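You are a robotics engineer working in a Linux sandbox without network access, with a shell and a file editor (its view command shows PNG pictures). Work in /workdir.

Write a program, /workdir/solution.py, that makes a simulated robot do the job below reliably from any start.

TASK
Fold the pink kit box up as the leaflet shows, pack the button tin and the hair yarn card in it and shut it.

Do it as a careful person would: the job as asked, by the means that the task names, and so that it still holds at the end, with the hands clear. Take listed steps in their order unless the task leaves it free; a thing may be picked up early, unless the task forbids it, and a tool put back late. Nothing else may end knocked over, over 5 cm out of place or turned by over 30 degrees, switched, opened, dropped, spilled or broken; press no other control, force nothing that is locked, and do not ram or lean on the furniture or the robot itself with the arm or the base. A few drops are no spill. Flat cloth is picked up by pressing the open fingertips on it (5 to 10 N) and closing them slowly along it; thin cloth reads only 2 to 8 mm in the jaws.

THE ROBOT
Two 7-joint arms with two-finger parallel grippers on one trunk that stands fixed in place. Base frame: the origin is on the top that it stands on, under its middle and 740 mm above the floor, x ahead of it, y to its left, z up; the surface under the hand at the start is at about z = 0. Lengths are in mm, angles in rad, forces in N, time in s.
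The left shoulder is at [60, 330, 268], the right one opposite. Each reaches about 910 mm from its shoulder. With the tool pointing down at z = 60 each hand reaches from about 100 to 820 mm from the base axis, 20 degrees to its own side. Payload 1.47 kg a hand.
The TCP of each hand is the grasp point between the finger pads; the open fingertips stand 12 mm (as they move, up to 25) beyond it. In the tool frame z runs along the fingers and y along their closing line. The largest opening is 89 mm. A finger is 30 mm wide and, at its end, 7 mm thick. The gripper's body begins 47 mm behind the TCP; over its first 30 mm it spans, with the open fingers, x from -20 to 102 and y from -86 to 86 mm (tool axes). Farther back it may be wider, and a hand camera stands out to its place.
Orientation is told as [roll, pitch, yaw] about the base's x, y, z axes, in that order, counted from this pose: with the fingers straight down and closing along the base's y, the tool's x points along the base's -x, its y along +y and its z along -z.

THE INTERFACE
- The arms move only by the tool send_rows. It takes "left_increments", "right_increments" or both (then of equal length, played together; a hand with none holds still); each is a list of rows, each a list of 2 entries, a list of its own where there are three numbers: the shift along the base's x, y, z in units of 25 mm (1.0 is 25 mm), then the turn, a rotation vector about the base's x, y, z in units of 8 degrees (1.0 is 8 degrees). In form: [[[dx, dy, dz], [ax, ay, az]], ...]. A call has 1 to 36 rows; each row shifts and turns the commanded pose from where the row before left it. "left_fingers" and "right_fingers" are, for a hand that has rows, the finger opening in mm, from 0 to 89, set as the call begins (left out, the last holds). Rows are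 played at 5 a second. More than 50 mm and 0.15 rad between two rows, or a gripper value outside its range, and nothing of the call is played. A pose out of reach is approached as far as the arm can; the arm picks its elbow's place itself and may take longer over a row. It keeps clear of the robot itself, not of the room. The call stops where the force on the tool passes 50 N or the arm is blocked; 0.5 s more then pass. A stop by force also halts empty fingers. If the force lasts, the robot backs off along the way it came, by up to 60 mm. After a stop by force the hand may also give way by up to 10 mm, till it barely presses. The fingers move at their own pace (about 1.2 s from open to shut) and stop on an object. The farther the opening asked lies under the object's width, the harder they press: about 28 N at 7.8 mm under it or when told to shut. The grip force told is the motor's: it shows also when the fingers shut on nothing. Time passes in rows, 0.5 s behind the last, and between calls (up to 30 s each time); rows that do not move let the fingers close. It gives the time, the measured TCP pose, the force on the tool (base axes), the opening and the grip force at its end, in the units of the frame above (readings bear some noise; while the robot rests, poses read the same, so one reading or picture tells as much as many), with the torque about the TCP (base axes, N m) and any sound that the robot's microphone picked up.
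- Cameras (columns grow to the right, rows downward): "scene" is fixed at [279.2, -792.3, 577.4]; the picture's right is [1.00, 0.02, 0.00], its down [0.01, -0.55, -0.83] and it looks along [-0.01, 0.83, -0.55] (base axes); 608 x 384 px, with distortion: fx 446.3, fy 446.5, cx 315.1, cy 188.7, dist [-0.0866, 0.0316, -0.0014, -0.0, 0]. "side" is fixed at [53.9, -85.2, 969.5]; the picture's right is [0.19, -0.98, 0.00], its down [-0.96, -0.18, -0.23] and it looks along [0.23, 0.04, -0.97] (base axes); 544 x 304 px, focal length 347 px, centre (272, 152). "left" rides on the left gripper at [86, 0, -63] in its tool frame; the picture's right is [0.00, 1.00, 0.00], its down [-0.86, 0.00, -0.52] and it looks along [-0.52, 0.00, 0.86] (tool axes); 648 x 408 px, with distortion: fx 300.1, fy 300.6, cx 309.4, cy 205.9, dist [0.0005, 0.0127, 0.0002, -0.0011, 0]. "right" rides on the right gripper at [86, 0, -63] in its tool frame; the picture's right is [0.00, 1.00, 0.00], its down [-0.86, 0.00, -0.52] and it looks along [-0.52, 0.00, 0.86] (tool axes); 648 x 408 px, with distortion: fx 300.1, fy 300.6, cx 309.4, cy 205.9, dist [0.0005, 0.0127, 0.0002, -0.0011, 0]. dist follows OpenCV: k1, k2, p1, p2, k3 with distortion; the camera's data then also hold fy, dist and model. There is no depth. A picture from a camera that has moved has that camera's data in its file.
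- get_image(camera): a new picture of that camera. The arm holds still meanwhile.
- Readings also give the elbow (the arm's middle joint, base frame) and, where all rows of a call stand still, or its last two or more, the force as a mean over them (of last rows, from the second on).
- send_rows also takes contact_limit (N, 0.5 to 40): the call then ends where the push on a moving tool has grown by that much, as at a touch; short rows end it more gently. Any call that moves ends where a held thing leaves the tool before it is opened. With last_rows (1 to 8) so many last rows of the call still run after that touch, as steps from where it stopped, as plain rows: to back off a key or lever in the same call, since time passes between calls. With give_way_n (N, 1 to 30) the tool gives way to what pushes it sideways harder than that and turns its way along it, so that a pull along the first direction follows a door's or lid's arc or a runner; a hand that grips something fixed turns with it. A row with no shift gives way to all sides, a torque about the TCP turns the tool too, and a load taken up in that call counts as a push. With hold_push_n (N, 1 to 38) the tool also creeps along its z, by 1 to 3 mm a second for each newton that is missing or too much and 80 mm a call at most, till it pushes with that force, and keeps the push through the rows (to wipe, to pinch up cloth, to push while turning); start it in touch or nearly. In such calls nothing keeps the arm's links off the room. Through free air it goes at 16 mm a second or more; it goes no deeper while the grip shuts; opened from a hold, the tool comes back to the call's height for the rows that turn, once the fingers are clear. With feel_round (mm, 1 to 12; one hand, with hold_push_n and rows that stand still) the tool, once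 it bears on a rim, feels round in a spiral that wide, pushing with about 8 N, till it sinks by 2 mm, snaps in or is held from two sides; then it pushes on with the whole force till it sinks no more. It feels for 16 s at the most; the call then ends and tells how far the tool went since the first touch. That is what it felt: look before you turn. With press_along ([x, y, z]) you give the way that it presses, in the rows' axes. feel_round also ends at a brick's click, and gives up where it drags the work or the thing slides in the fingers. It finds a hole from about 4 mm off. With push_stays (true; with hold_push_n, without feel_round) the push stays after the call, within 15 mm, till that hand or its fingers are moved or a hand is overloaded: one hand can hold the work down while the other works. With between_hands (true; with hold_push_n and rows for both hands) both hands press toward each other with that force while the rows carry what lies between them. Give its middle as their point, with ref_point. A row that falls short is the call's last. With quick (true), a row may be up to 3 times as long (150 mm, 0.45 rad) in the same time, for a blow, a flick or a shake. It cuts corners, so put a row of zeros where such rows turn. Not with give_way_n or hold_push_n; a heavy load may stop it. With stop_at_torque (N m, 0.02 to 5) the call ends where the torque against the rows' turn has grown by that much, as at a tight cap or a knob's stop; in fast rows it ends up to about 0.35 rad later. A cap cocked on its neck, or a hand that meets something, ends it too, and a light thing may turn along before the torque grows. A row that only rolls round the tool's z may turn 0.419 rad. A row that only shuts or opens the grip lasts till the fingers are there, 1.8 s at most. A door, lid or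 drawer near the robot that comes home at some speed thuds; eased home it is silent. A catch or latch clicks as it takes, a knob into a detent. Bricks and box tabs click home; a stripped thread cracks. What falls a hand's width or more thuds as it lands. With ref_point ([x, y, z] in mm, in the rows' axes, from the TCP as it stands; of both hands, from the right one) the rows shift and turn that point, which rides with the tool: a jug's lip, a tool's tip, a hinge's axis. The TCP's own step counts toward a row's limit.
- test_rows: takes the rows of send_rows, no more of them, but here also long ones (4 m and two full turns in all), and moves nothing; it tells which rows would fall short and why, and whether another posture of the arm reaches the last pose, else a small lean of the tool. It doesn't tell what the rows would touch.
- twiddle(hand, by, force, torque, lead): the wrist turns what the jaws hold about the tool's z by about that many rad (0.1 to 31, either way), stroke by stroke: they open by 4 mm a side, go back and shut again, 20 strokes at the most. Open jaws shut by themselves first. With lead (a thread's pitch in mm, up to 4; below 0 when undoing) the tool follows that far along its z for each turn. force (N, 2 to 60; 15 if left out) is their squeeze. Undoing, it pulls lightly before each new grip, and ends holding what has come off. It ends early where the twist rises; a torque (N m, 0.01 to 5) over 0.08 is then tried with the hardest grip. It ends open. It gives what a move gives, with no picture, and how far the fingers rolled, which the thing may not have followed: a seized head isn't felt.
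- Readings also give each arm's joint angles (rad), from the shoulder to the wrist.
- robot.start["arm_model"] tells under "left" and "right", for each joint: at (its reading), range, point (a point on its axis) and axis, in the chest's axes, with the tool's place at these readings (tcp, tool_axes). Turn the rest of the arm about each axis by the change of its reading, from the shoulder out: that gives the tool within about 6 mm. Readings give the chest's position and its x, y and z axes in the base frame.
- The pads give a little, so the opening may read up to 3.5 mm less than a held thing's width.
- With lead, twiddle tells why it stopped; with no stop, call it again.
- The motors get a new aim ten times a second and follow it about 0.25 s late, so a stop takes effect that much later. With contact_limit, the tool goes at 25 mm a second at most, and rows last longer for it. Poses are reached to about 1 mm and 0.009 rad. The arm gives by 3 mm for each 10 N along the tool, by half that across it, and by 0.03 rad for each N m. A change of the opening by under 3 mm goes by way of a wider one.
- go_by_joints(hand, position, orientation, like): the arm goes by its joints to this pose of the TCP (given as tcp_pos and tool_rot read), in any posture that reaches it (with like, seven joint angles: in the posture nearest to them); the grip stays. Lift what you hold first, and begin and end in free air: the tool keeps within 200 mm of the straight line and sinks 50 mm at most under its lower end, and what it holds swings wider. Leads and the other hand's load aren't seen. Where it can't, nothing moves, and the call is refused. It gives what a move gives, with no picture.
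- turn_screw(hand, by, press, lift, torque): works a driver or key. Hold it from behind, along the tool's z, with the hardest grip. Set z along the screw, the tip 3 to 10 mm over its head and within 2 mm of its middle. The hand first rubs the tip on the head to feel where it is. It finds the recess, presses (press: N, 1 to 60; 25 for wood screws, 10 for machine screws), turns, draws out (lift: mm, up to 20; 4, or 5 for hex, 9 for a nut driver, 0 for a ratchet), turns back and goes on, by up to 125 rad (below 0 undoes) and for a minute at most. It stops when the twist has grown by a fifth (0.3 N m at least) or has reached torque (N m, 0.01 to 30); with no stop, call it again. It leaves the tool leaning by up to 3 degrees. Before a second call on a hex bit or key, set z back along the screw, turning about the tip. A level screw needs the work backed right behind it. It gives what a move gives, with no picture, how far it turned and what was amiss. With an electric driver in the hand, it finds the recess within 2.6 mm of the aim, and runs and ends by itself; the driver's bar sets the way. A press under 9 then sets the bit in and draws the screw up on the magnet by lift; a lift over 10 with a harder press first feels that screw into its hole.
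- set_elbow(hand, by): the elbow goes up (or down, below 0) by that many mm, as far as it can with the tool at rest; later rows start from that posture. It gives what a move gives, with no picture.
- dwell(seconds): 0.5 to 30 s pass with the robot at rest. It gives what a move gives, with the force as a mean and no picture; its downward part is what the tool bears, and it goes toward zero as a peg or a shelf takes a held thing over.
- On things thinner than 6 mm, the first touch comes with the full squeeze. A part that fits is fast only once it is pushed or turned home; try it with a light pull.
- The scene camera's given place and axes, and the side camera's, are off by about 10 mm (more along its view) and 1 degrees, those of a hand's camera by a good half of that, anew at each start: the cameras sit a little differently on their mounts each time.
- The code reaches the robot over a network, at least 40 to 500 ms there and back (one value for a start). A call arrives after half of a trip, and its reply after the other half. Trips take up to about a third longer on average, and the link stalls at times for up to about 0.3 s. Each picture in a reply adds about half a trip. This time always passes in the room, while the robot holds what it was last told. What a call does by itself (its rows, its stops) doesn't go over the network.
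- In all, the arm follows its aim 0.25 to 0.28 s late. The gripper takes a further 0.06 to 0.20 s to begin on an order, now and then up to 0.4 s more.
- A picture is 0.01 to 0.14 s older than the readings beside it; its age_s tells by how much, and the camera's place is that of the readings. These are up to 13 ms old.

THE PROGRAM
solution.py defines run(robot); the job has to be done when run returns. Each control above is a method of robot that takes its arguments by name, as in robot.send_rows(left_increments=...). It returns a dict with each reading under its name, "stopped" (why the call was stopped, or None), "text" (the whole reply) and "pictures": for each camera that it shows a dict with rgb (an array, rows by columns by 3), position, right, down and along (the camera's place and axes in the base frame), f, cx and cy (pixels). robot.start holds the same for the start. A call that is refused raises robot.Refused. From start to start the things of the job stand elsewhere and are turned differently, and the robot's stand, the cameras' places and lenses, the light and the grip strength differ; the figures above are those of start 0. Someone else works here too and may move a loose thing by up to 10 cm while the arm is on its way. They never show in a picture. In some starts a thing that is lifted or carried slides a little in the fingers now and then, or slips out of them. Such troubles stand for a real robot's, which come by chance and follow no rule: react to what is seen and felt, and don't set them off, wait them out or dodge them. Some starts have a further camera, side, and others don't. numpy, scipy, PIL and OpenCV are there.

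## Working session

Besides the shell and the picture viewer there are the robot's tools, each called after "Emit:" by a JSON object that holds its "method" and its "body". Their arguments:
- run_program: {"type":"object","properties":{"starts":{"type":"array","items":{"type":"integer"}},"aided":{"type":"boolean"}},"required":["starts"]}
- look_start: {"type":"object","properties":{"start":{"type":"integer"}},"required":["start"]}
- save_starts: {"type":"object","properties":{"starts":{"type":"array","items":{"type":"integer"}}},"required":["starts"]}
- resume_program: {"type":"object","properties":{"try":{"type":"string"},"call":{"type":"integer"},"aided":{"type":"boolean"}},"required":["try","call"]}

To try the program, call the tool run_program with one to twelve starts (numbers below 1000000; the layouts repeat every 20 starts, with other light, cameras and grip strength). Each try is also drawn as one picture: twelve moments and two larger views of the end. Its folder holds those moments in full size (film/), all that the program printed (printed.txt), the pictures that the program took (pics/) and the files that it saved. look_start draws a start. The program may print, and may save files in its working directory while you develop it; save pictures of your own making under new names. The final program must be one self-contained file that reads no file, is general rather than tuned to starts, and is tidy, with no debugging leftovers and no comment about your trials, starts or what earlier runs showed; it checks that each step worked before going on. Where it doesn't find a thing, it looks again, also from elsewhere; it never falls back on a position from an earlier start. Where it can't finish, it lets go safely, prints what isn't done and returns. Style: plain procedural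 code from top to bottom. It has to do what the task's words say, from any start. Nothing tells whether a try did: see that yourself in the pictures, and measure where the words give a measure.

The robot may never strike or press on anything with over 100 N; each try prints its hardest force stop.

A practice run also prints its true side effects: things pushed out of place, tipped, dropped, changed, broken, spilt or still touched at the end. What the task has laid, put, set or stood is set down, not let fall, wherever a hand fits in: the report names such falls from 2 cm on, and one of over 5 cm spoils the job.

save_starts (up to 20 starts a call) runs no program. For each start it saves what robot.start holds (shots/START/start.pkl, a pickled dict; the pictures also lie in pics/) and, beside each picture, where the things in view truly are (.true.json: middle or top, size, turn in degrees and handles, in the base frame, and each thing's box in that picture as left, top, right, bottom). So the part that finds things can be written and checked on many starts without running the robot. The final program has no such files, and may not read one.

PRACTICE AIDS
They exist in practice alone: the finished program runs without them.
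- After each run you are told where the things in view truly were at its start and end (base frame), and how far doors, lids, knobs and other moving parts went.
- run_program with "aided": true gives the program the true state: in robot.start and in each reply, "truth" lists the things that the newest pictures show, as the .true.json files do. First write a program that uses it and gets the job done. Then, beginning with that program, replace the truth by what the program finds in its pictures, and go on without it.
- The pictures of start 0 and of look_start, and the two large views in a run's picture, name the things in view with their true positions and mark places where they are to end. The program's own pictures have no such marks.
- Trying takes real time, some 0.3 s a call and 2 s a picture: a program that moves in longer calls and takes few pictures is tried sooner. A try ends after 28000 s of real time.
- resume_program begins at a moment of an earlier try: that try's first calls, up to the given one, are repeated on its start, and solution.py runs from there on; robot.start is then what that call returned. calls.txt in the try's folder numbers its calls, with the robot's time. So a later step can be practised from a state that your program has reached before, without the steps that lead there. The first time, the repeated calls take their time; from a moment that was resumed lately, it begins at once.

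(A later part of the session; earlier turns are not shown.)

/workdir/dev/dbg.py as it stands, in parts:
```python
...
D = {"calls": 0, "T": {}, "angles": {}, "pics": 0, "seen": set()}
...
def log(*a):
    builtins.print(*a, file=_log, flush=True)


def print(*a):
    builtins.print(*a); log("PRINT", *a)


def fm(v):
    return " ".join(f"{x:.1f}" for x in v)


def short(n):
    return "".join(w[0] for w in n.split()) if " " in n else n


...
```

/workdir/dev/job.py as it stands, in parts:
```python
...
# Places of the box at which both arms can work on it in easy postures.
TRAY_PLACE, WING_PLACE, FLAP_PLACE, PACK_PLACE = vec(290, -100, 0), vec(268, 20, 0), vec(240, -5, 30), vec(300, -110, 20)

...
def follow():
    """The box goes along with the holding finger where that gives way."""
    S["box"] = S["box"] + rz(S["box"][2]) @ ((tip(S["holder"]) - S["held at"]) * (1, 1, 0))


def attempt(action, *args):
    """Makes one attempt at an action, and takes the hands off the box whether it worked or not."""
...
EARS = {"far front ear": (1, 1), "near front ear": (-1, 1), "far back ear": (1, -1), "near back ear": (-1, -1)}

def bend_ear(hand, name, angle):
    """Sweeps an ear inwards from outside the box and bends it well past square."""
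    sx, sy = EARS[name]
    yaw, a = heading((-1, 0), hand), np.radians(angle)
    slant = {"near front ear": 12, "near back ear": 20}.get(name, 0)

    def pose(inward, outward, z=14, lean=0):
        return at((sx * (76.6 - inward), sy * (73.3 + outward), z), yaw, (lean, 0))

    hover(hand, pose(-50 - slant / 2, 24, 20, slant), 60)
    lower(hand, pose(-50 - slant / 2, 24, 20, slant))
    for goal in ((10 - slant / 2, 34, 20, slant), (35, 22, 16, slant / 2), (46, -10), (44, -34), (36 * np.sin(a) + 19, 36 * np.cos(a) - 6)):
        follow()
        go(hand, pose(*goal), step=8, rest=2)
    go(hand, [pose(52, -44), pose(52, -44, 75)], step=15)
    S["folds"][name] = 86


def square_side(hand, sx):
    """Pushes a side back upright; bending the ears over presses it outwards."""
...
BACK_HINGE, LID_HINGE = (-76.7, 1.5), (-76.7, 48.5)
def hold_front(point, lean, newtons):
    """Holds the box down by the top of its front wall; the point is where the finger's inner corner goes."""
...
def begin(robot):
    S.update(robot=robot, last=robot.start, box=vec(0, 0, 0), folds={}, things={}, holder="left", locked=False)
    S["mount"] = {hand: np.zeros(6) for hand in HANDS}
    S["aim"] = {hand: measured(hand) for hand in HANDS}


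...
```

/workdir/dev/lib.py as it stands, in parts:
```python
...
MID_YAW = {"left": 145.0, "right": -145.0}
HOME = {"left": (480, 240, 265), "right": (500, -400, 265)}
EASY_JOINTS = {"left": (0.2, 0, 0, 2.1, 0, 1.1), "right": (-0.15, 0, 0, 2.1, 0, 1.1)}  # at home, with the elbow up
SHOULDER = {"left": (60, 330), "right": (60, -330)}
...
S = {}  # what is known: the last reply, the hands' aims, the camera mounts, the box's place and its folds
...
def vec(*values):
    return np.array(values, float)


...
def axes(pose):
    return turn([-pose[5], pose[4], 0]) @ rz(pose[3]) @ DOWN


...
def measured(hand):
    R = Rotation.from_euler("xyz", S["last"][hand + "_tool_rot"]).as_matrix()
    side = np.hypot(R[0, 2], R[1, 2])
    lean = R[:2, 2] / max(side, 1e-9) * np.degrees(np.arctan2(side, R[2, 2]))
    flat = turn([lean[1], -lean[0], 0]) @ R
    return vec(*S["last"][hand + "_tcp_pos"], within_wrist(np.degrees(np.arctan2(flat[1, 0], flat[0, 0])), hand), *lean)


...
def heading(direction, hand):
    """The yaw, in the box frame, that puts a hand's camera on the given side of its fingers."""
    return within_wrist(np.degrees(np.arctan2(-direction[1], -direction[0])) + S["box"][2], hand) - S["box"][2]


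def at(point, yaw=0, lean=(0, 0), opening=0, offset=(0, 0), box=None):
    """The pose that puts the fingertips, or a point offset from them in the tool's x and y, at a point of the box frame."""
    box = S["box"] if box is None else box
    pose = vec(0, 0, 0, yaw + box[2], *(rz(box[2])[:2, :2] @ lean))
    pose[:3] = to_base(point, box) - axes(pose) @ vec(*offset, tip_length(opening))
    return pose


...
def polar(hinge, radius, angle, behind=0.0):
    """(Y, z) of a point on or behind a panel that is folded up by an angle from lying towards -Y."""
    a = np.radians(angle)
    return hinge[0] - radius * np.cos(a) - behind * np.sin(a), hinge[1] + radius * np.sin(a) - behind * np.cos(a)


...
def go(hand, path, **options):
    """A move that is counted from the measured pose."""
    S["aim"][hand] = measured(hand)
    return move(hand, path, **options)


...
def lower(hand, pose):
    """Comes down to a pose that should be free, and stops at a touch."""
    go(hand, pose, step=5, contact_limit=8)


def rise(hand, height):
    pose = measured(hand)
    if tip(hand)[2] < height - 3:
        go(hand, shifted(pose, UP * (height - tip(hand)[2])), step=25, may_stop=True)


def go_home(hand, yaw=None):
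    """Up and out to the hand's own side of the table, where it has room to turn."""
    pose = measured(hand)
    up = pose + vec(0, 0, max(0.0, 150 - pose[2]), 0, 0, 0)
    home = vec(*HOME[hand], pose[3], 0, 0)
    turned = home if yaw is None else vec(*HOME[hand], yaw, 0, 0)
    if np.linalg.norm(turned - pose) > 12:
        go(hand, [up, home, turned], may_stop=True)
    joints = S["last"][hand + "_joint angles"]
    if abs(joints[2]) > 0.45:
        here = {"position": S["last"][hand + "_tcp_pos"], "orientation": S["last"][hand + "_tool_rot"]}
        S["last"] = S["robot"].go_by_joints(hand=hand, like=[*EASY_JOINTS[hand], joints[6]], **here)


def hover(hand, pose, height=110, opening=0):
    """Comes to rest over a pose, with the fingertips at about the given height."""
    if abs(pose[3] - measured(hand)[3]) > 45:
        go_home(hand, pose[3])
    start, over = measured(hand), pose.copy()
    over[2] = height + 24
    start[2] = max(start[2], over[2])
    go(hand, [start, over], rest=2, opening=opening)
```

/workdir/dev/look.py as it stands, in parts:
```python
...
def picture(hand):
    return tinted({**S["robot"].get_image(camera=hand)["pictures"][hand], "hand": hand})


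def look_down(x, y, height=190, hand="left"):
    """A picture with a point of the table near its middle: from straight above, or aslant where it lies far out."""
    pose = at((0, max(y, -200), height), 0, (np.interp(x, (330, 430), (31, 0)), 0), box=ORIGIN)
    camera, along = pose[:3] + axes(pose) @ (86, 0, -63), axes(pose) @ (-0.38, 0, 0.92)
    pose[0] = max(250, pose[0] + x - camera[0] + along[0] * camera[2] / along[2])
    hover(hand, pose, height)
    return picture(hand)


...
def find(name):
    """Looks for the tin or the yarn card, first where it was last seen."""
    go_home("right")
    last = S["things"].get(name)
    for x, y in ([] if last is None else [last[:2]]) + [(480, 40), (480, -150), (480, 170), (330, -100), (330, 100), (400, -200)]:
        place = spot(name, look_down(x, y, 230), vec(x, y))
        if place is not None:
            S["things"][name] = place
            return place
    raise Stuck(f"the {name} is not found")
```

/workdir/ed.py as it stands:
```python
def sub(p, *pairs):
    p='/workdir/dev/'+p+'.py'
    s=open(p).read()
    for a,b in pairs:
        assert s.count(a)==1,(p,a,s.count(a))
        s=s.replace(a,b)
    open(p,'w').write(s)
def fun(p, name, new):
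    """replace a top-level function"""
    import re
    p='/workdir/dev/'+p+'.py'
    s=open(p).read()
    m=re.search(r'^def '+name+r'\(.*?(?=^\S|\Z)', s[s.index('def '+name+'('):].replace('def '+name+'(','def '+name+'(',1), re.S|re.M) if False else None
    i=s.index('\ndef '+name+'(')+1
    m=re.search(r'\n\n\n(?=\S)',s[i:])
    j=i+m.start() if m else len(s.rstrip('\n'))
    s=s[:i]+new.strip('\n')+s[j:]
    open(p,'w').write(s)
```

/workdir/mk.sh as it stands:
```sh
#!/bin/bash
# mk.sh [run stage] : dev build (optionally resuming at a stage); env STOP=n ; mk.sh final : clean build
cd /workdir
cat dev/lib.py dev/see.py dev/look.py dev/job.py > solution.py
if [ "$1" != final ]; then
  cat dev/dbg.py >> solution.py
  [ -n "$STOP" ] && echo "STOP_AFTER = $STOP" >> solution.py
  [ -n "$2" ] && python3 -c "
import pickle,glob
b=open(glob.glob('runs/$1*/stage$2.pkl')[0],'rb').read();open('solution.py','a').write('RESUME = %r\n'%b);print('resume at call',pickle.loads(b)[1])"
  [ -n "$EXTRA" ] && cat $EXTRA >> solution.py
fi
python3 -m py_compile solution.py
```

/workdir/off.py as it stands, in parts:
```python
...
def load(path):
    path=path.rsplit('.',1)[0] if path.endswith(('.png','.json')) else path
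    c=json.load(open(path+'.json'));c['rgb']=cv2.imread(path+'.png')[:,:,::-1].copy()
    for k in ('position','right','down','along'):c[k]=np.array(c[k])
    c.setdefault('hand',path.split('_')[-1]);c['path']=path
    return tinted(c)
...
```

```bash
cd /workdir; awk '/STAGE 3/{f=1} /STAGE 8/{f=0} f' runs/043_start0/log.txt | grep -E "FIT \[|STAGE|SPOT.*(take|tin [0-9]|card [0-9])" | cut -c1-125 | awk '!/SPOT/ || NR>50'; awk '/STAGE 8/{f=1} f' runs/043_start0/log.txt | cut -c1-150
```

```text
STAGE 3 fold_ears at call 181 t=352.8 real 625 clock 00:13:19
  FIT [192] confirm l 297.4 -96.4 0.4 err 1.3 0.2 0.1 ag 0.83 n119 d0.20 | 
  FIT [216] inspect l 303.1 -93.1 -3.2 err -45.5 22.1 20.5 ag 0.11 n30 d0.70 fs 22.9(84.5)+-6.3 ns 111.7(89.7)+-1.3 | 
  FIT [216] inspect l 337.0 -131.4 -23.8 err 1.0 0.7 -0.0 ag 0.86 n192 d0.16 fs 84.8(84.5)+-0.3 ns 90.4(89.7)+-0.3 | 
  FIT [227] confirm r 337.0 -133.0 -23.8 err 0.2 0.0 0.1 ag 0.89 n88 d0.26 | 
  FIT [257] inspect l 381.6 -139.8 -8.7 err -9.6 -0.4 -3.8 ag 0.20 n50 d0.85 fs 81.9(89.7)+-1.1 ns 99.3(89.8)+-2.0 | 
  FIT [257] inspect l 391.1 -141.1 -4.7 err -0.0 -0.9 0.1 ag 0.84 n188 d0.29 fs 89.8(89.7)+-0.4 ns 91.1(89.8)+-0.4 | 
  FIT [261] confirm r 391.2 -140.0 -4.7 err 0.0 0.2 0.2 ag 0.99 n110 d0.42 | 
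  FIT [270] inspect l 289.8 -100.3 0.4 err 0.1 -0.3 0.1 ag 1.00 n268 d0.13 | 
  FIT [280] confirm l 292.6 -99.6 0.7 err 1.2 0.4 0.2 ag 0.90 n123 d0.20 | 
  FIT [294] inspect l 309.9 -90.0 -4.5 err -42.5 67.6 7.1 ag 0.13 n34 d0.60 fs 7.6(89.7)+-1.1 ns 100.0(89.9)+-30.0 | 
  FIT [294] inspect l 338.8 -164.6 -11.6 err 0.8 0.4 -0.1 ag 0.93 n180 d0.24 fs 90.2(89.7)+-0.3 ns 90.4(89.9)+-0.3 | 
  FIT [304] confirm r 339.0 -165.7 -11.6 err 0.8 -0.4 0.1 ag 1.00 n97 d0.28 | 
  FIT [326] inspect l 352.7 -148.3 -11.8 err -41.4 -42.6 -11.5 ag 0.10 n25 d0.91 fs 25.0(89.5)+-1.6 ns 100.0(89.8)+-30.0 | 
  FIT [326] inspect l 394.8 -107.1 -0.2 err 0.5 -1.1 0.1 ag 0.87 n197 d0.17 fs 89.8(89.5)+-0.3 ns 90.4(89.8)+-0.3 | 
  FIT [330] confirm r 395.0 -106.2 -0.1 err 0.6 -0.2 0.1 ag 0.99 n101 d0.44 | 
  FIT [339] inspect l 291.4 -99.5 0.2 err 0.2 -0.7 0.1 ag 0.89 n229 d0.16 | 
  FIT [349] confirm l 293.4 -96.8 0.5 err 0.7 1.3 0.2 ag 0.92 n123 d0.22 | 
  FIT [365] inspect l 317.3 -78.0 -9.0 err -38.1 75.6 6.2 ag 0.14 n34 d1.41 fs 40.4(89.6)+-3.1 ns 100.0(89.6)+-30.0 | 
  FIT [365] inspect l 335.4 -160.7 -15.1 err 1.1 0.6 0.2 ag 0.89 n181 d0.21 fs 90.1(89.6)+-0.3 ns 90.2(89.6)+-0.3 | 
  FIT [375] confirm r 335.4 -162.0 -15.0 err 0.5 -0.0 0.1 ag 0.89 n85 d0.25 | 
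  FIT [405] inspect l 357.1 -158.6 -9.7 err 1.0 -0.5 0.0 ag 0.93 n231 d0.15 fs 90.2(89.7)+-0.3 ns 78.4(77.5)+-0.3 | 
  FIT [409] confirm r 357.5 -158.0 -9.7 err 1.3 0.2 0.0 ag 1.00 n99 d0.30 | 
  FIT [418] inspect l 290.5 -100.1 -0.1 err 0.9 -0.5 0.1 ag 1.00 n279 d0.13 | 
  FIT [429] confirm l 293.4 -99.0 -0.1 err -0.3 0.5 -0.5 ag 0.99 n105 d0.20 | 
  FIT [445] inspect l 295.9 -99.6 0.3 err 0.7 -0.2 0.0 ag 0.99 n278 d0.12 fs 90.5(89.8)+-0.3 ns 77.9(76.9)+-0.3 | 
  FIT [455] confirm r 296.6 -100.0 0.4 err 1.2 -0.2 0.1 ag 1.00 n104 d0.30 | 
  FIT [470] inspect l 297.7 -100.7 0.6 err 0.7 -0.7 0.0 ag 0.99 n277 d0.13 fs 90.7(89.8)+-0.3 ns 91.1(90.3)+-0.3 | 
STAGE 4 lock_front_wall at call 470 t=954.4 real 2096 clock 00:37:50
  FIT [479] confirm l 297.9 -97.7 0.7 err -0.2 1.5 0.1 ag 1.00 n114 d0.26 | 
  FIT [539] inspect l 302.1 -99.0 0.8 err 0.9 -0.1 -0.1 ag 0.98 n251 d0.17 fw 91.0(89.5)+-0.3 | 
STAGE 5 fold_wings_and_flap at call 539 t=1094.0 real 2493 clock 00:44:27
  FIT [542] confirm l 300.6 -96.6 1.0 err -0.5 2.3 0.1 ag 0.96 n165 d0.15 | 
  FIT [551] inspect l 270.8 18.8 0.2 err -0.2 -0.3 0.2 ag 0.96 n248 d0.14 | 
  FIT [563] confirm r 272.2 15.6 0.4 err 0.2 -0.5 0.4 ag 0.94 n138 d0.35 | 
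  FIT [597] inspect l 267.8 15.0 0.8 err 0.7 -1.1 0.0 ag 0.99 n268 d0.13 fw 88.1(86.8)+-0.5 | 
  FIT [608] confirm l 268.7 14.3 0.4 err 0.8 -1.7 -0.3 ag 0.99 n158 d0.22 | 
  FIT [646] inspect l 275.0 16.6 -0.2 err 0.1 -0.8 0.1 ag 0.99 n270 d0.14 nw 88.6(86.6)+-0.4 | 
  FIT [649] confirm l 274.0 19.6 -0.1 err -0.8 2.3 0.2 ag 0.87 n118 d0.15 | 
  FIT [659] inspect l 240.2 -6.4 30.0 err -0.2 -0.7 0.2 ag 0.98 n245 d0.13 | 
  FIT [670] confirm r 243.4 -6.6 29.7 err 2.3 -0.8 -0.1 ag 0.93 n112 d0.41 | 
  FIT [703] inspect l 243.1 -8.8 29.7 err 0.6 -3.2 -0.1 ag 0.94 n206 d0.22 flap 97.3(92.9)+-0.4 | 
STAGE 6 raise_back_wall at call 703 t=1404.4 real 3288 clock 00:57:43
  FIT [707] confirm l 241.7 -9.1 29.7 err -0.8 -2.8 -0.2 ag 0.84 n138 d0.18 | 
  FIT [717] confirm r 243.3 -7.0 29.6 err 1.1 -1.2 -0.1 ag 0.82 n42 d0.63 | 
  FIT [734] inspect l 243.8 -9.3 28.9 err 0.3 -1.6 0.0 ag 0.94 n202 d0.15 bw 34.7(34.5)+-0.2 | 
STAGE 7 pack_both at call 734 t=1494.7 real 3515 clock 01:01:30
  SPOT [734] hair yarn card 488.0 141.0 90.0 ([501.0, 139.0, 10.0], -111.0, 0)
  SPOT [734] button tin 461.0 221.0 0.0 ([461.0, 223.0, 10.0], -126.0, 0)
  FIT [737] confirm l 241.5 -7.0 29.0 err -0.8 1.6 0.2 ag 0.90 n113 d0.16 | 
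  FIT [747] inspect l 303.2 -109.2 20.0 err 0.8 -0.6 -0.1 ag 0.95 n207 d0.17 | 
  SPOT [749] hair yarn card 500.7 138.7 69.0 ([501.0, 139.0, 10.0], -111.0, 0)
  SPOT [752] hair yarn card 502.2 139.7 69.4 ([501.0, 139.0, 10.0], -111.0, 0)
  SPOT [754] hair yarn card 502.7 140.3 69.8 ([501.0, 139.0, 10.0], -111.0, 0)
  FIT [767] inspect l 303.8 -109.2 20.0 err 1.0 -0.2 -0.1 ag 0.79 n175 d0.17 | 
  SPOT [767] hair yarn card 325.3 -104.9 108.4 ([324.0, -105.0, 13.0], 110.0, 0)
  SPOT [769] hair yarn card 325.2 -105.2 110.6 ([324.0, -105.0, 13.0], 110.0, 0)
  SPOT [769] hair yarn card 325.3 -104.9 108.4 ([324.0, -105.0, 13.0], 110.0, 0)
  SPOT [771] button tin 461.0 222.0 0.0 ([461.0, 223.0, 10.0], -126.0, 0)
  SPOT [773] button tin 461.0 221.0 0.0 ([461.0, 223.0, 10.0], -126.0, 0)
  SPOT [775] button tin 461.0 221.0 0.0 ([461.0, 223.0, 10.0], -126.0, 0)
  FIT [784] inspect l 303.2 -110.2 20.2 err 0.1 -1.0 0.0 ag 0.90 n198 d0.16 | 
  SPOT [784] hair yarn card 323.9 -105.2 110.6 ([324.0, -105.0, 13.0], 110.0, 0)
  SPOT [784] button tin 272.0 -123.0 0.0 ([273.0, -122.0, 13.0], -105.0, 0)
  SPOT [786] button tin 273.0 -123.0 0.0 ([273.0, -122.0, 13.0], -105.0, 0)
STAGE 8 shut_lid at call 786 t=1621.1 real 3742 clock 01:05:16
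  SPOT [786] hair yarn card 323.9 -105.2 110.6 ([324.0, -105.0, 13.0], 110.0, 0)
  SPOT [786] button tin 272.0 -123.0 0.0 ([273.0, -122.0, 13.0], -105.0, 0)
[787] hover/go_home | l 285.4 267.7 239.6 F -0.3 0.9 -0.2 j -0.1 -0.2 0.3   
[788] hover/go_home | l 284.6 267.1 239.1 F 0.0 0.9 -0.9 j -0.2 -0.2 0.4   
[789] hold_front/hover | l 26.1 83.4 132.2 F -0.3 -0.5 -0.5 j 0.2 -0.2 0.6   
  FIT [790] confirm l 303.0 -112.2 20.2 err -0.6 -2.7 0.1 ag 0.97 n152 d0.17 | 
[791] hold_front/hover | l 23.8 79.0 88.0 F -0.0 -0.4 -0.2 j 0.2 -0.1 0.7   
[792] hold_front/lower | l 23.1 81.1 56.6 F -0.7 0.8 0.3 POSTURE 0.2 0.0 0.7 2.6 1.0 0.4 1.9 z560   
[793] hold_front/bear_down | l 24.0 80.1 50.4 F -0.4 -0.1 1.8 POSTURE 0.2 0.1 0.7 2.6 1.0 0.4 1.9 z558 STOP stopped in row 4 (left hand): the force on
[794] bear_down/nudge | l 24.0 79.8 50.0 F 0.5 0.6 6.0 POSTURE 0.2 0.1 0.7 2.6 1.0 0.4 1.9 z557   
[795] press/nudge | l 24.0 79.9 50.0 F -0.3 -0.2 6.5 POSTURE 0.2 0.1 0.7 2.6 1.0 0.4 1.9 z557   
[796] press/nudge | l 24.0 80.0 49.7 F -0.5 0.8 8.4 POSTURE 0.2 0.1 0.7 2.6 1.0 0.4 1.9 z557   
[797] press/nudge | l 24.0 79.8 49.6 F -0.9 2.0 11.3 POSTURE 0.2 0.1 0.7 2.6 1.0 0.4 1.9 z557   
[798] hold_front/bear_down | l 24.1 78.7 49.6 F -1.8 2.6 14.6 POSTURE 0.2 0.1 0.7 2.6 1.0 0.4 1.9 z556   
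[799] shut_lid/push_lid_down | r -14.8 -235.8 57.4 F 0.2 0.6 -0.8  ['the right wrist leant on something, up to 18 N'] 
[800] shut_lid/push_lid_down | r -16.5 -75.1 152.7 F 0.4 -0.4 -0.5   lid=7.3 bw=89.8
[801] shut_lid/push_lid_down | r -14.7 -56.1 149.0 F 0.1 -1.1 0.3   lid=16.1 bw=90.6
[802] shut_lid/push_lid_down | r -14.9 -35.9 141.0 F 0.4 -1.0 0.3   lid=27.6
[803] shut_lid/push_lid_down | r -15.5 -18.6 129.6 F -0.0 -0.8 0.6   lid=38.6
[804] shut_lid/push_lid_down | r -15.3 -5.1 116.9 F 0.2 -0.6 0.4   lid=48.6
[805] shut_lid/push_lid_down | r -14.8 4.3 106.1 F 0.4 -0.7 0.2   lid=56.1
[806] shut_lid/push_lid_down | r -15.5 8.5 96.6 F 0.0 -0.2 0.8   lid=61.7
[807] shut_lid/push_lid_down | r -14.3 12.8 88.1 F 0.4 -0.3 1.3   lid=66.8 flap=96.9
[808] shut_lid/push_lid_down | r -15.3 15.0 83.4 F 1.4 -1.3 1.8   lid=69.7 flap=103.2
[809] shut_lid/push_lid_down | r -15.8 17.5 76.2 F -0.2 -0.3 0.5   lid=73.9 flap=105.6
[810] shut_lid/push_lid_down | r -14.5 18.1 72.3 F -0.1 0.0 1.6   lid=76.2
[811] shut_lid/push_lid_down | r -15.5 19.5 68.0 F 1.3 -0.5 2.7   lid=79.3 flap=108.0
[812] shut_lid/push_lid_down | l 41.2 152.2 92.9 F 0.8 0.0 -0.5   flap=96.5
[813] shut_lid/push_lid_down | r -14.2 20.8 61.7 F -0.4 -0.2 1.2   lid=82.8 flap=95.4 nw=87.4
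[814] shut_lid/push_lid_down | r -14.9 20.7 57.1 F -0.2 -0.5 0.8   lid=85.6 flap=93.8
[815] shut_lid/push_lid_down | r -15.3 21.7 53.3 F -0.5 -0.2 1.0   lid=87.8 flap=92.9 fw=87.5
[816] shut_lid/push_lid_down | r -15.9 21.0 50.3 F 0.9 0.4 1.5   lid=89.5
[817] shut_lid/push_lid_down | r -15.2 20.7 48.5 F -0.9 0.5 2.2   lid=90.8 fs=89.2
[818] shut_lid/push_lid_down | r -14.3 21.6 46.0 F -0.3 -0.5 3.0   lid=92.1 ns=89.5
[819] shut_lid/rise | r -13.5 21.4 88.1 F 0.0 0.0 -0.6   lid=76.3 bw=85.4
[820] shut_lid/go_home | r 83.7 -339.2 240.7 F 0.1 -0.6 -0.1 j 0.0 -0.1 -0.2   fw=86.8 lid=54.6
[821] hover/go_home | l 290.0 268.7 241.0 F -0.0 -0.3 -0.5 j 0.1 -0.2 0.1   
[822] hover/go_home | l 289.3 268.6 240.5 F 0.0 -0.4 0.3 j 0.2 -0.2 0.1   
[823] look_down/hover | l 122.8 8.5 189.6 F -0.1 -0.5 -0.3 j 0.5 0.2 0.4   fbe=88.1 nw=86.7 bw=52.0
  FIT [824] inspect l 300.9 -108.4 17.6 err -1.4 2.3 -2.3 ag 0.51 n32 d0.56 lid 11.1(54.6)+-0.2 | 
  FIT [824] inspect l 404.1 -285.8 26.4 err 35.3 -199.7 6.5 ag 0.35 n26 d2.37 lid 85.4(54.6)+-0.8 | 
[825] look_down/hover | l 113.6 -59.3 250.1 F -0.2 -0.2 -0.1 j 0.6 0.4 0.4   nbe=88.8
  FIT [826] inspect l 304.0 -110.1 19.9 err 0.9 -0.4 0.0 ag 0.74 n53 d0.64 lid 4.3(54.6)+-0.3 | 
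  FIT [826] inspect l 308.2 -121.4 19.9 err 1.0 -12.5 0.0 ag 0.77 n47 d1.24 lid 9.0(54.6)+-0.5 | 
[827] look_down/hover | l 169.1 89.6 248.1 F -0.0 0.7 -0.1 j 0.3 0.0 0.3   
  FIT [828] inspect l 300.7 -113.5 19.9 err -3.3 -2.5 0.0 ag 0.82 n64 d0.72 lid -3.2(54.6)+-3.7 | 
PRINT Stopped: the lid is not shut. Not done: shut the lid.
[829] go_home | l 286.4 271.8 242.7 F -0.6 -0.1 -0.2 j 0.1 -0.2 0.1   
```

```bash
cd /workdir; tail -32 runs/036_start7/log.txt | cut -c1-200; python3 - <<'E'
import json
print({k:v for k,v in json.load(open('/workdir/runs/043_start0/v0790.json'))['tfolds'].items()})
E
grep -n -i "click" runs/033*/log.txt runs/036*/log.txt | cut -c1-200 | tail -3;  tail -14 runs/033_start7/log.txt | cut -c1-220
```

```text
   TRUTH lid=67.4 lf=90.1
[375] shut 161 | l 23.5 79.3 47.7 e -0.2 -1.6 -10.8 F -1.2 2.4 14.3 | r -14.2 15.6 85.2 e 0.9 0.7 0.8 F 0.3 -2.0 2.1  
   TRUTH lid=70.2 lf=97.1
[376] shut 164 | l 23.7 79.1 47.7 e -0.1 -1.6 -10.8 F -1.2 2.0 14.4 | r -15.7 16.5 79.0 e -0.7 -0.3 -0.2 F -0.3 -0.3 0.7  
   TRUTH lid=73.8 lf=99.6
  NEAR {'hands': (6, 'row 3/4', [[0, -16, -95], [88, 0, -68]])}
[377] shut 167 | l 23.6 79.1 47.7 e -0.1 -1.7 -10.8 F -1.2 1.9 14.3 | r -15.0 18.3 73.9 e -0.0 0.1 0.2 F -0.0 -0.7 0.7  
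   TRUTH lid=76.6
  NEAR {'hands': (1, 'row 1/4', [[0, -28, -68], [88, 0, -68]])}
[378] shut 170 | l 23.7 79.2 47.7 e 0.0 -1.6 -10.8 F -1.2 1.4 14.3 | r -14.8 19.5 68.2 e 0.4 0.3 -0.0 F -0.1 -0.0 1.4  
   TRUTH lid=79.9 lf=98.2
  NEAR {'hands': (-5, 'row 1/4', [[0, -28, -68], [88, 0, -68]])}
[379] shut 173 | l 23.6 79.2 47.7 e 0.0 -1.6 -10.8 F -1.2 1.9 13.8 | r -15.7 20.7 62.3 e -0.6 0.1 -0.4 F 0.5 -0.8 1.9  
   TRUTH lid=83.0
corner 24.4 65.3 53.4
  NEAR {'hands': (-6, 'row 1/9', [[0, -28, -68], [88, 0, -68]])}
   TRUTH fw=89.5 lbe=89.7 lf=95.0
[383] shut 176 | r -15.2 21.1 57.9 e -0.2 0.2 0.1 F 0.1 -0.4 0.7  
   TRUTH lid=85.7 lf=93.7
[384] shut 178 | r -15.0 21.3 54.6 e -0.1 0.1 0.7 F 0.1 0.3 0.7  
   TRUTH lid=87.5 lf=92.4
[385] shut 180 | r -15.2 20.8 49.9 e -0.2 -0.5 -0.1 F 0.6 0.3 0.7  
   TRUTH lid=90.1 lf=90.1
[386] shut 181 | r -14.7 21.2 48.2 e 0.3 -0.0 0.2 F -0.6 -0.3 1.1  
   TRUTH lid=91.1 lf=89.3
[387] shut 182 | r -14.5 21.4 46.0 e 0.6 0.0 -0.0 F -0.6 -0.6 2.3  
   TRUTH lid=92.4 lf=88.6
[388] off | l 42.3 141.2 81.4 e -1.4 1.7 -6.2 F -0.1 0.1 -0.0 | r -14.8 22.1 55.5 e 0.3 0.7 -0.5 F -0.1 -0.4 0.4  
   TRUTH bw=87.9 lid=91.4
[389] off | l 42.3 141.2 81.4 e -1.4 1.7 -6.2 F -0.4 -0.2 -0.1 | r -14.9 20.8 105.7 e 0.1 -0.6 -0.3 F -0.5 -0.3 0.4  
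   TRUTH 
   TRUTH 
{'far front ear': 89.6, 'inner wall': 103.8, 'wall top': 75.0, 'far side': 88.7, 'front wall': 89.6, 'far back ear': 88.9, 'back wall': 33.5, 'near side': 88.9, 'near front ear': 89.6, 'far wing': 86.5, 'lid': -0.1, 'flap': 93.0, 'near wing': 86.4, 'near back ear': 92.6}
   TRUTH bw=89.4 lid=87.3
[358] shut 178 | r -16.0 21.4 53.8 e -0.8 0.1 -0.1 F 0.2 -0.1 0.3  
   TRUTH lid=88.6
[359] shut 180 | r -14.3 22.0 51.7 e 0.5 0.7 1.7 F -0.5 -0.4 3.6  
   TRUTH [241.0, -7.0, 2.0] -156.0 0 lid=89.2
[360] shut 181 | r -14.4 21.8 50.7 e 0.5 0.4 2.7 F -2.3 0.3 9.4  
   TRUTH lid=89.9 lf=-23.2
[361] shut 182 | r -14.0 20.1 46.8 e 1.1 -0.9 0.8 F -2.5 -1.5 13.2  
   TRUTH bw=87.4 lid=94.5 lf=-56.3
[362] off | l 78.6 140.5 85.6 e -2.5 2.0 -4.6 F 0.0 -0.3 -0.2 | r -15.2 19.3 51.2 e -0.0 -1.9 -4.8 F 0.8 -0.1 1.8  
   TRUTH [241.0, -8.0, 2.0] -156.0 0 lid=92.2 lf=-15.5
[363] off | l 78.6 140.5 85.6 e -2.5 2.0 -4.6 F -0.1 0.2 -0.1 | r -15.2 19.7 101.9 e -0.0 -1.4 -4.1 F -0.2 -0.1 0.1  
   TRUTH lid=91.5 lf=-9.9
   TRUTH 
```

```bash
cd /workdir; for r in 025 026 030 033 035 036; do echo "$r: $(for k in ls rs llw rlw lf fw wt iw lbe rbe lfe rfe bw; do grep -oh " $k=[-0-9.]*" runs/${r}_start7/log.txt | tail -1; done | tr -d '\n')"; done; grep -E "TRUTH .*(ls|rs|llw|rlw)=" runs/033_start7/log.txt runs/036_start7/log.txt | cut -c1-200 | head -12; awk '/STAGE 4/{f=1} /STAGE 5/{f=0} f' runs/043_start0/log.txt | tail -36 | cut -c1-140
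```

```text
025:  ls=90.1 rs=89.8 fw=89.6 wt=86.8 iw=92.5 lbe=85.4 rbe=86.7 lfe=89.9 rfe=89.9 bw=-0.0
026:  ls=90.4 rs=90.4 llw=86.9 rlw=87.3 lf=75.5 fw=89.4 wt=84.9 iw=94.0 lbe=85.3 rbe=86.6 lfe=89.6 rfe=89.6
030:  ls=88.9 rs=90.2 llw=83.1 rlw=82.9 lf=60.8 fw=89.4 wt=84.5 iw=94.6 lbe=85.3 rbe=86.4 bw=43.8
033:  ls=90.3 rs=90.2 llw=87.8 rlw=87.7 lf=-9.9 fw=89.5 wt=88.7 iw=90.8 lbe=90.0 rbe=90.0 bw=87.4
035:  ls=90.3 rs=90.2 llw=87.7 rlw=87.7 lf=84.3 fw=89.5 wt=82.8 iw=96.3 lbe=89.6 rbe=89.6 lfe=89.6 rfe=89.6 bw=90.5
036:  ls=90.2 rs=90.2 llw=87.8 rlw=87.8 lf=88.6 fw=89.5 wt=80.7 iw=98.0 lbe=89.7 rbe=89.4 lfe=89.6 bw=87.9
runs/033_start7/log.txt:   TRUTH [242.0, -5.0, 2.0] -150.0 0 fw=89.4 iw=96.3 lbe=85.1 llw=86.6 ls=90.3 lf=75.6 rbe=86.4 rlw=86.4 rs=90.2 wt=82.8
runs/033_start7/log.txt:   TRUTH llw=87.8 lid=49.2 rlw=87.7
runs/036_start7/log.txt:   TRUTH [245.0, -7.0, 2.0] -150.0 0 bw=36.5 fw=89.4 iw=96.2 lbe=85.9 llw=86.6 ls=90.2 lf=88.0 rlw=86.4 rs=90.2 wt=82.8
runs/036_start7/log.txt:   TRUTH llw=87.8 lid=50.1 rlw=87.8
[504] make_front_wall/raise_front_wall | l -0.7 147.4 56.3 F 1.2 3.0 -0.5   iw=47.9 wt=18.0 fw=19.2
[505] make_front_wall/raise_front_wall | l -0.2 130.8 63.2 F -0.1 3.4 1.1   iw=55.9 wt=20.8 fw=27.9
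[506] make_front_wall/raise_front_wall | l 1.0 89.5 65.3 F 0.0 1.7 2.6   iw=73.9 wt=21.6 fw=55.8 fs=87.1 ffe=85.6 nfe=86.8 ns=88.8
[507] make_front_wall/raise_front_wall | l -0.4 69.0 60.8 F -0.2 0.9 2.8   iw=75.9 fw=73.5 ffe=87.7 nfe=88.3
[508] make_front_wall/raise_front_wall | l -0.5 139.8 74.4 F 0.1 0.7 0.1   iw=40.9 wt=9.4 fw=35.9 ffe=84.3 nfe=85.8
[509] make_front_wall/roll_inner_wall | l 40.4 170.2 73.5 F 0.6 -0.5 0.0 w50.3 g0.1   fw=34.7
[510] make_front_wall/roll_inner_wall | l 37.4 58.6 38.4 F 0.3 1.0 2.8 w50.8 g1.3   ffe=90.6 wt=20.6 iw=79.8 fw=90.5 fs=85.8 ns=88.0 nfe=90.
[511] make_front_wall/roll_inner_wall | l 38.0 59.9 32.3 F 0.5 0.5 2.5 w47.7 g0.9 STOP stopped in row 3 (left hand): the held thing left the
[512] make_front_wall/roll_inner_wall | l 38.1 61.1 28.8 F 0.3 -0.1 1.9 w45.1 g0.9   iw=100.3
[513] make_front_wall/roll_inner_wall | l 38.1 62.7 24.9 F 1.3 1.5 2.9 w37.5 g2.1   iw=113.0 fw=88.6
[514] make_front_wall/roll_inner_wall | l 37.3 64.0 22.1 F 1.8 1.7 0.2 w33.6 g2.6   wt=17.6 iw=121.6 fs=86.8
[515] make_front_wall/roll_inner_wall | l 35.3 66.1 20.8 F -0.4 2.5 1.8 w27.4 g3.9   iw=129.8 fw=89.9 fs=87.7
[516] make_front_wall/roll_inner_wall | l 35.4 68.0 18.8 F -0.6 2.8 3.8 w22.4 g5.2   wt=26.2
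[517] make_front_wall/roll_inner_wall | l 35.5 70.5 17.3 F -1.8 -2.3 3.5 w18.5 g6.4   iw=127.8 wt=36.1 fs=88.4 ns=88.7
[518] make_front_wall/roll_inner_wall | l 35.4 71.9 16.1 F -3.5 -1.9 5.6 w15.1 g7.7   iw=125.7 wt=43.8
[519] roll_inner_wall/rise | r -3.4 -11.9 66.3 F 0.1 0.2 -0.8   iw=123.9 wt=47.8
[520] roll_inner_wall/grip | l 37.2 75.1 14.1 F -1.0 0.4 3.7 w9.2 g27.4   iw=121.8 wt=57.4 bw=-0.9
[521] roll_inner_wall/grip | l 37.3 75.2 14.0 F 0.2 -0.1 0.8 w9.9 g7.6   iw=120.5 wt=58.6
[522] make_front_wall/press_tabs | r -45.8 70.5 58.7 F -0.5 0.2 -0.4   iw=119.6 wt=59.8
[523] press_tabs/nudge | r -45.7 70.4 56.7 F -0.2 -0.2 0.1   
[524] press_tabs/nudge | r -45.9 70.4 53.8 F -0.3 -0.8 1.8   
[525] press_tabs/nudge | r -45.9 70.6 53.3 F -0.2 -1.7 4.3   
[526] press_tabs/nudge | r -45.8 71.3 53.1 F -1.4 -3.0 9.8   wt=60.6
[527] press_tabs/nudge | r -45.8 71.5 52.9 F -2.9 -3.7 14.4   iw=118.6
[528] press_tabs/nudge | r -45.6 72.3 52.7 F -4.4 -7.0 22.2   iw=117.6 wt=62.0
[529] press_tabs/nudge | r -45.4 71.9 51.0 F -4.8 -8.1 25.6   iw=100.2 wt=80.2
[530] press_tabs/nudge | r -45.2 72.4 50.8 F -6.0 -9.3 30.6  ['heard: click, click'] iw=99.5 wt=80.9
[531] press_tabs/nudge | r -45.1 70.8 63.7 F -0.2 -0.0 -0.0   bw=-0.0
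[532] press_tabs/grip | l 38.2 72.3 15.7 F 0.1 -0.1 -0.1 w49.7 g0.1   wt=79.5
[533] lock_front_wall/rise | r -45.2 70.6 90.3 F 0.1 -1.4 -0.2   
[534] lock_front_wall/go_home | r 195.5 -305.2 238.7 F 0.3 -0.1 -0.6 j 0.9 -0.2 -1.0   
[535] lock_front_wall/go_home | r 195.1 -305.8 238.6 F 0.7 -0.2 -0.9 j -0.0 -0.1 -0.1   
[536] lock_front_wall/rise | l 36.5 73.7 90.3 F 0.2 0.1 0.5 w49.7 g0.2   
[537] hover/go_home | l 184.4 335.3 242.6 F 0.2 0.1 -0.6 w49.7 g0.1 j 0.5 -0.2 -0.3   
[538] look_down/hover | l 75.1 0.1 194.1 F -0.1 -1.0 0.4 j 0.8 0.6 -0.0   
  FIT [539] inspect l 302.1 -99.0 0.8 err 0.9 -0.1 -0.1 ag 0.98 n251 d0.17 fw 91.0(89.5)+-0.3 | 
```

```bash
cd /workdir
grep -E "flap=" runs/043_start0/log.txt | sed -n '14,30p' | cut -c1-110 | tail -12; grep -E " (fw|nw)=1[0-9][0-9]" runs/043_start0/log.txt | cut -c1-110 | tail -12
python3 - <<'E'
exec(open('/workdir/ed.py').read())
fun('lib','go_home','''
def go_home(hand, yaw=None):
    """Up and out to the hand's own side of the table, where it has room to turn and to bring its elbow up."""
    pose, way = measured(hand), np.sign(MID_YAW[hand])
    up = pose + vec(0, 0, max(0.0, 150 - pose[2]), 0, 0, 0)
    home, turned = (vec(*HOME[hand], way * np.clip(way * a, 35, 280), 0, 0) for a in (pose[3], pose[3] if yaw is None else yaw))
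    if np.linalg.norm(turned - pose) > 12:
        go(hand, [up, home, turned], may_stop=True)
    joints = S["last"][hand + "_joint angles"]
    if abs(joints[2]) > 0.5:
        here = {"position": S["last"][hand + "_tcp_pos"], "orientation": S["last"][hand + "_tool_rot"]}
        S["last"] = S["robot"].go_by_joints(hand=hand, like=[*EASY_JOINTS[hand], joints[6]], **here)
''')
sub('lib',('measured(hand)[3]) > 45:','measured(hand)[3]) > 65:'))
sub('look',('''    hover(hand, pose, height)
    return picture(hand)''','''    arm = (pose[:3] - axes(pose) @ (0, 0, 150))[:2] - SHOULDER[hand]
    pose[:2] -= arm * max(0, 1 - 610 / np.linalg.norm(arm))
    hover(hand, pose, height)
    return picture(hand)'''),('at((0, max(y, -200), height)','at((0, y, height)'),('(400, -200)]','(400, -280)]'))
fun('job','bend_ear','''
def bend_ear(hand, name, angle):
    """Sweeps an ear inwards from outside the box and bends it well past square."""
    sx, sy = EARS[name]
    yaw, a = heading((-1, 0), hand), np.radians(angle)

    def pose(inward, outward, z=14, lean=0):
        return at((sx * (76.6 - inward), sy * (73.3 + outward), z), yaw, (lean, 0))

    sweep = {"near front ear": [(-52, 24, 20, 12), (-36, 26, 20), (10, 34, 20), (35, 22, 16)],
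             "near back ear": [(-60, 24, 20, 20), (0, 34, 20, 20), (35, 22, 16, 10)]}.get(name, [(-50, 24, 20), (10, 34, 20), (35, 22, 16)])
    hover(hand, pose(*sweep[0]), 60)
    lower(hand, pose(*sweep[0]))
    for goal in sweep[1:] + [(46, -10), (44, -34), (36 * np.sin(a) + 19, 36 * np.cos(a) - 6)]:
        follow()
        go(hand, pose(*goal), step=5, rest=2, contact_limit=10)
    go(hand, [pose(52, -44), pose(52, -44, 75)], step=15)
    S["folds"][name] = 86
''')
sub('job',('vec(290, -100, 0), vec(268','vec(294, -100, 0), vec(268'))
E
cat > /tmp/x.py <<'E'
def truth():
    S["box"] = D["box"].copy(); S["folds"].update(D["exact"])
    log("TRUTH", fm(S["box"]), " ".join(f"{short(n)}{'' if n!='far wing' else 'g'}={a}" for n, a in D["exact"].items()))
def confirm(hand): truth()
def set_wings(target):
    hold_front((33, 66, 62), (30, 10), 15)
    yaw = heading((-1, 0), "right"); bw = S["folds"]["back wall"]
    y, z = polar(BACK_HINGE, 125, bw, -26)
    hover("right", at((0, y, z), yaw), 170); lower("right", at((0, y, z), yaw))
    for sx, name in ((1, "far wing"), (-1, "near wing")):
        for x in np.arange(55, 68, 1.0):
            go("right", at((sx * x, y, z), yaw), step=8, rest=2)
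            if D["exact"][name] < target + 0.5: break
        go("right", at((0, y, z), yaw), step=10, rest=1)
    rise("right", 170)
def run(robot):
    begin(robot); S["locked"] = True
    S["last"] = S["robot"].dwell(seconds=0.5); truth()
    attempt(set_wings, 82); truth()
    attempt(push_lid_down); truth()
    for _ in range(2):
        S["last"] = S["robot"].dwell(seconds=15); truth()
E
EXTRA=/tmp/x.py ./mk.sh
```

```text
[696] fold_upright/bend_over | r 0.1 -253.9 9.6 F -0.7 0.6 2.2   flap=161.8
[698] fold_upright/bend_over | r 0.0 -293.1 54.8 F -0.1 -0.6 0.6   flap=93.0
[720] bend_back_wall/grip | r -12.6 -264.0 16.5 F -0.0 1.1 0.1 w3.3 g24.8 POSTURE -0.0 -0.2 0.3 2.9 -0.2 0.3 -
[722] bend_back_wall/grip | r -15.5 -242.7 93.8 F -0.0 0.1 -0.1 w39.9 g0.0   flap=93.0 lid=-1.0
[807] shut_lid/push_lid_down | r -14.3 12.8 88.1 F 0.4 -0.3 1.3   lid=66.8 flap=96.9
[808] shut_lid/push_lid_down | r -15.3 15.0 83.4 F 1.4 -1.3 1.8   lid=69.7 flap=103.2
[809] shut_lid/push_lid_down | r -15.8 17.5 76.2 F -0.2 -0.3 0.5   lid=73.9 flap=105.6
[811] shut_lid/push_lid_down | r -15.5 19.5 68.0 F 1.3 -0.5 2.7   lid=79.3 flap=108.0
[812] shut_lid/push_lid_down | l 41.2 152.2 92.9 F 0.8 0.0 -0.5   flap=96.5
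[813] shut_lid/push_lid_down | r -14.2 20.8 61.7 F -0.4 -0.2 1.2   lid=82.8 flap=95.4 nw=87.4
[814] shut_lid/push_lid_down | r -14.9 20.7 57.1 F -0.2 -0.5 0.8   lid=85.6 flap=93.8
[815] shut_lid/push_lid_down | r -15.3 21.7 53.3 F -0.5 -0.2 1.0   lid=87.8 flap=92.9 fw=87.5
[586] fold_upright/bend_over | r 75.0 -207.4 27.6 F 3.2 1.1 0.7   fw=114.9
[587] fold_upright/bend_over | r 65.8 -207.4 20.9 F 2.2 0.6 3.6   fw=136.0
[588] fold_upright/bend_over | r 63.5 -208.4 18.5 F 2.5 2.0 2.3   fw=142.2
[589] fold_upright/bend_over | r 62.4 -208.0 17.4 F 2.9 0.6 2.1   fw=145.5
[590] fold_upright/bend_over | r 59.7 -208.5 14.7 F 3.0 0.4 2.0   fw=152.0
[634] fold_upright/bend_over | l -74.5 -208.7 27.8 F -3.7 -1.0 0.3   nw=116.6
[635] fold_upright/bend_over | l -65.0 -208.3 22.6 F -3.7 -0.2 1.4   nw=135.3
[636] fold_upright/bend_over | l -61.6 -208.0 19.3 F -1.5 -0.1 3.0   nw=143.7
[637] fold_upright/bend_over | l -61.3 -207.9 17.0 F -0.6 -0.8 3.7   nw=147.5
[638] fold_upright/bend_over | l -60.6 -208.0 14.4 F -0.1 0.2 3.4   nw=151.9
```

Emit:
{"method": "resume_program", "body": {"try": "036_start7", "call": 358, "aided": true}}

```text
start 7: the program ran to its end; ended at 868 s after 54 calls; force stops 0; side effects: none; picture: runs/044_start7/film.png
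truly, at the start (base frame, mm): pink kit box middle [283.0, -113.0, 2.0], turned 166.0 degrees; button tin middle [521.0, 6.0, 10.0], turned 100.0 degrees; pink kit box inside top [283.0, -114.0, 3.0], turned 166.0 degrees; hair yarn card middle [473.0, -210.0, 10.0], turned -64.0 degrees; kit box leaflet middle [678.0, -223.0, 133.0], turned -99.0 degrees; pink kit box inner wall middle [322.0, 36.0, 2.0], turned to 0.0 degrees (shut 90.0, open 0.0); pink kit box wall top middle [315.0, 11.0, 2.0], turned to -0.0 degrees (shut 90.0, open 0.0); pink kit box left lid wing middle [321.0, -327.0, 2.0], turned to 0.0 degrees (shut 90.0, open 0.0); pink kit box left front ear middle [406.0, -38.0, 2.0], turned to -0.0 degrees (shut 90.0, open 0.0); thumb nut middle [440.0, 184.0, 8.0], turned -99.0 degrees; pink kit box front wall middle [308.0, -15.0, 2.0], turned to -0.0 degrees (shut 90.0, open 0.0); thread guide ring middle [315.0, 189.0, 6.0], turned -99.0 degrees; pink kit box left back ear middle [355.0, -234.0, 2.0], turned to 0.0 degrees (shut 90.0, open 0.0); thick mast rod middle [445.0, 275.0, 54.0], turned -99.0 degrees; spool pin middle [390.0, 283.0, 40.0], turned -99.0 degrees; white mast rod middle [499.0, 266.0, 53.0], turned -99.0 degrees
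truly, at the end (base frame, mm): pink kit box middle [301.0, -113.0, 2.0], turned -161.0 degrees; button tin middle [521.0, 6.0, 10.0], turned 100.0 degrees; pink kit box inside top [302.0, -114.0, 3.0], turned -161.0 degrees; hair yarn card middle [473.0, -210.0, 10.0], turned -64.0 degrees; pink kit box wall top middle [277.0, -43.0, 49.0], turned to 80.5 degrees (shut 90.0, open 0.0); pink kit box left front ear middle [322.0, -28.0, 26.0], turned to 89.6 degrees (shut 90.0, open 0.0); pink kit box front wall middle [276.0, -40.0, 25.0], turned to 89.5 degrees (shut 90.0, open 0.0); pink kit box inner wall middle [278.0, -47.0, 26.0], turned to 98.5 degrees (shut 90.0, open 0.0); pink kit box right front ear middle [232.0, -59.0, 26.0], turned to 89.6 degrees (shut 90.0, open 0.0); pink kit box left side middle [374.0, -88.0, 25.0], turned to 88.9 degrees (shut 90.0, open 0.0); pink kit box right side middle [228.0, -138.0, 25.0], turned to 88.9 degrees (shut 90.0, open 0.0); pink kit box left back ear middle [373.0, -167.0, 25.0], turned to 85.5 degrees (shut 90.0, open 0.0); pink kit box right back ear middle [278.0, -200.0, 25.0], turned to 86.8 degrees (shut 90.0, open 0.0); pink kit box back wall middle [331.0, -201.0, 19.0], turned to 46.2 degrees (shut 90.0, open 0.0); pink kit box lid flap middle [351.0, -256.0, 174.0], turned to 87.9 degrees (shut 90.0, open 0.0); pink kit box left lid wing middle [413.0, -206.0, 111.0], turned to 77.8 degrees (shut 90.0, open 0.0)
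truly, parts that move: pink kit box inner wall turns from 90 (shut) to 0 (open) degrees: 0 at the start, 0 to 134.9 on the way, 98.5 at the end; pink kit box wall top turns from 90 (shut) to 0 (open) degrees: -0 at the start, -1 to 88.2 on the way, 80.5 at the end; pink kit box left lid wing turns from 90 (shut) to 0 (open) degrees: 0 at the start, 0 to 150.7 on the way, 77.8 at the end; pink kit box left front ear turns from 90 (shut) to 0 (open) degrees: -0 at the start, -72.1 to 158.6 on the way, 89.6 at the end; pink kit box front wall turns from 90 (shut) to 0 (open) degrees: -0 at the start, -0.1 to 90.7 on the way, 89.5 at the end; pink kit box left back ear turns from 90 (shut) to 0 (open) degrees: 0 at the start, -72.1 to 159.1 on the way, 85.5 at the end; pink kit box right side turns from 90 (shut) to 0 (open) degrees: -0 at the start, -0 to 158.7 on the way, 88.9 at the end; pink kit box right front ear turns from 90 (shut) to 0 (open) degrees: -0 at the start, -71.1 to 161.4 on the way, 89.6 at the end
Setback: the lid does not go down
```

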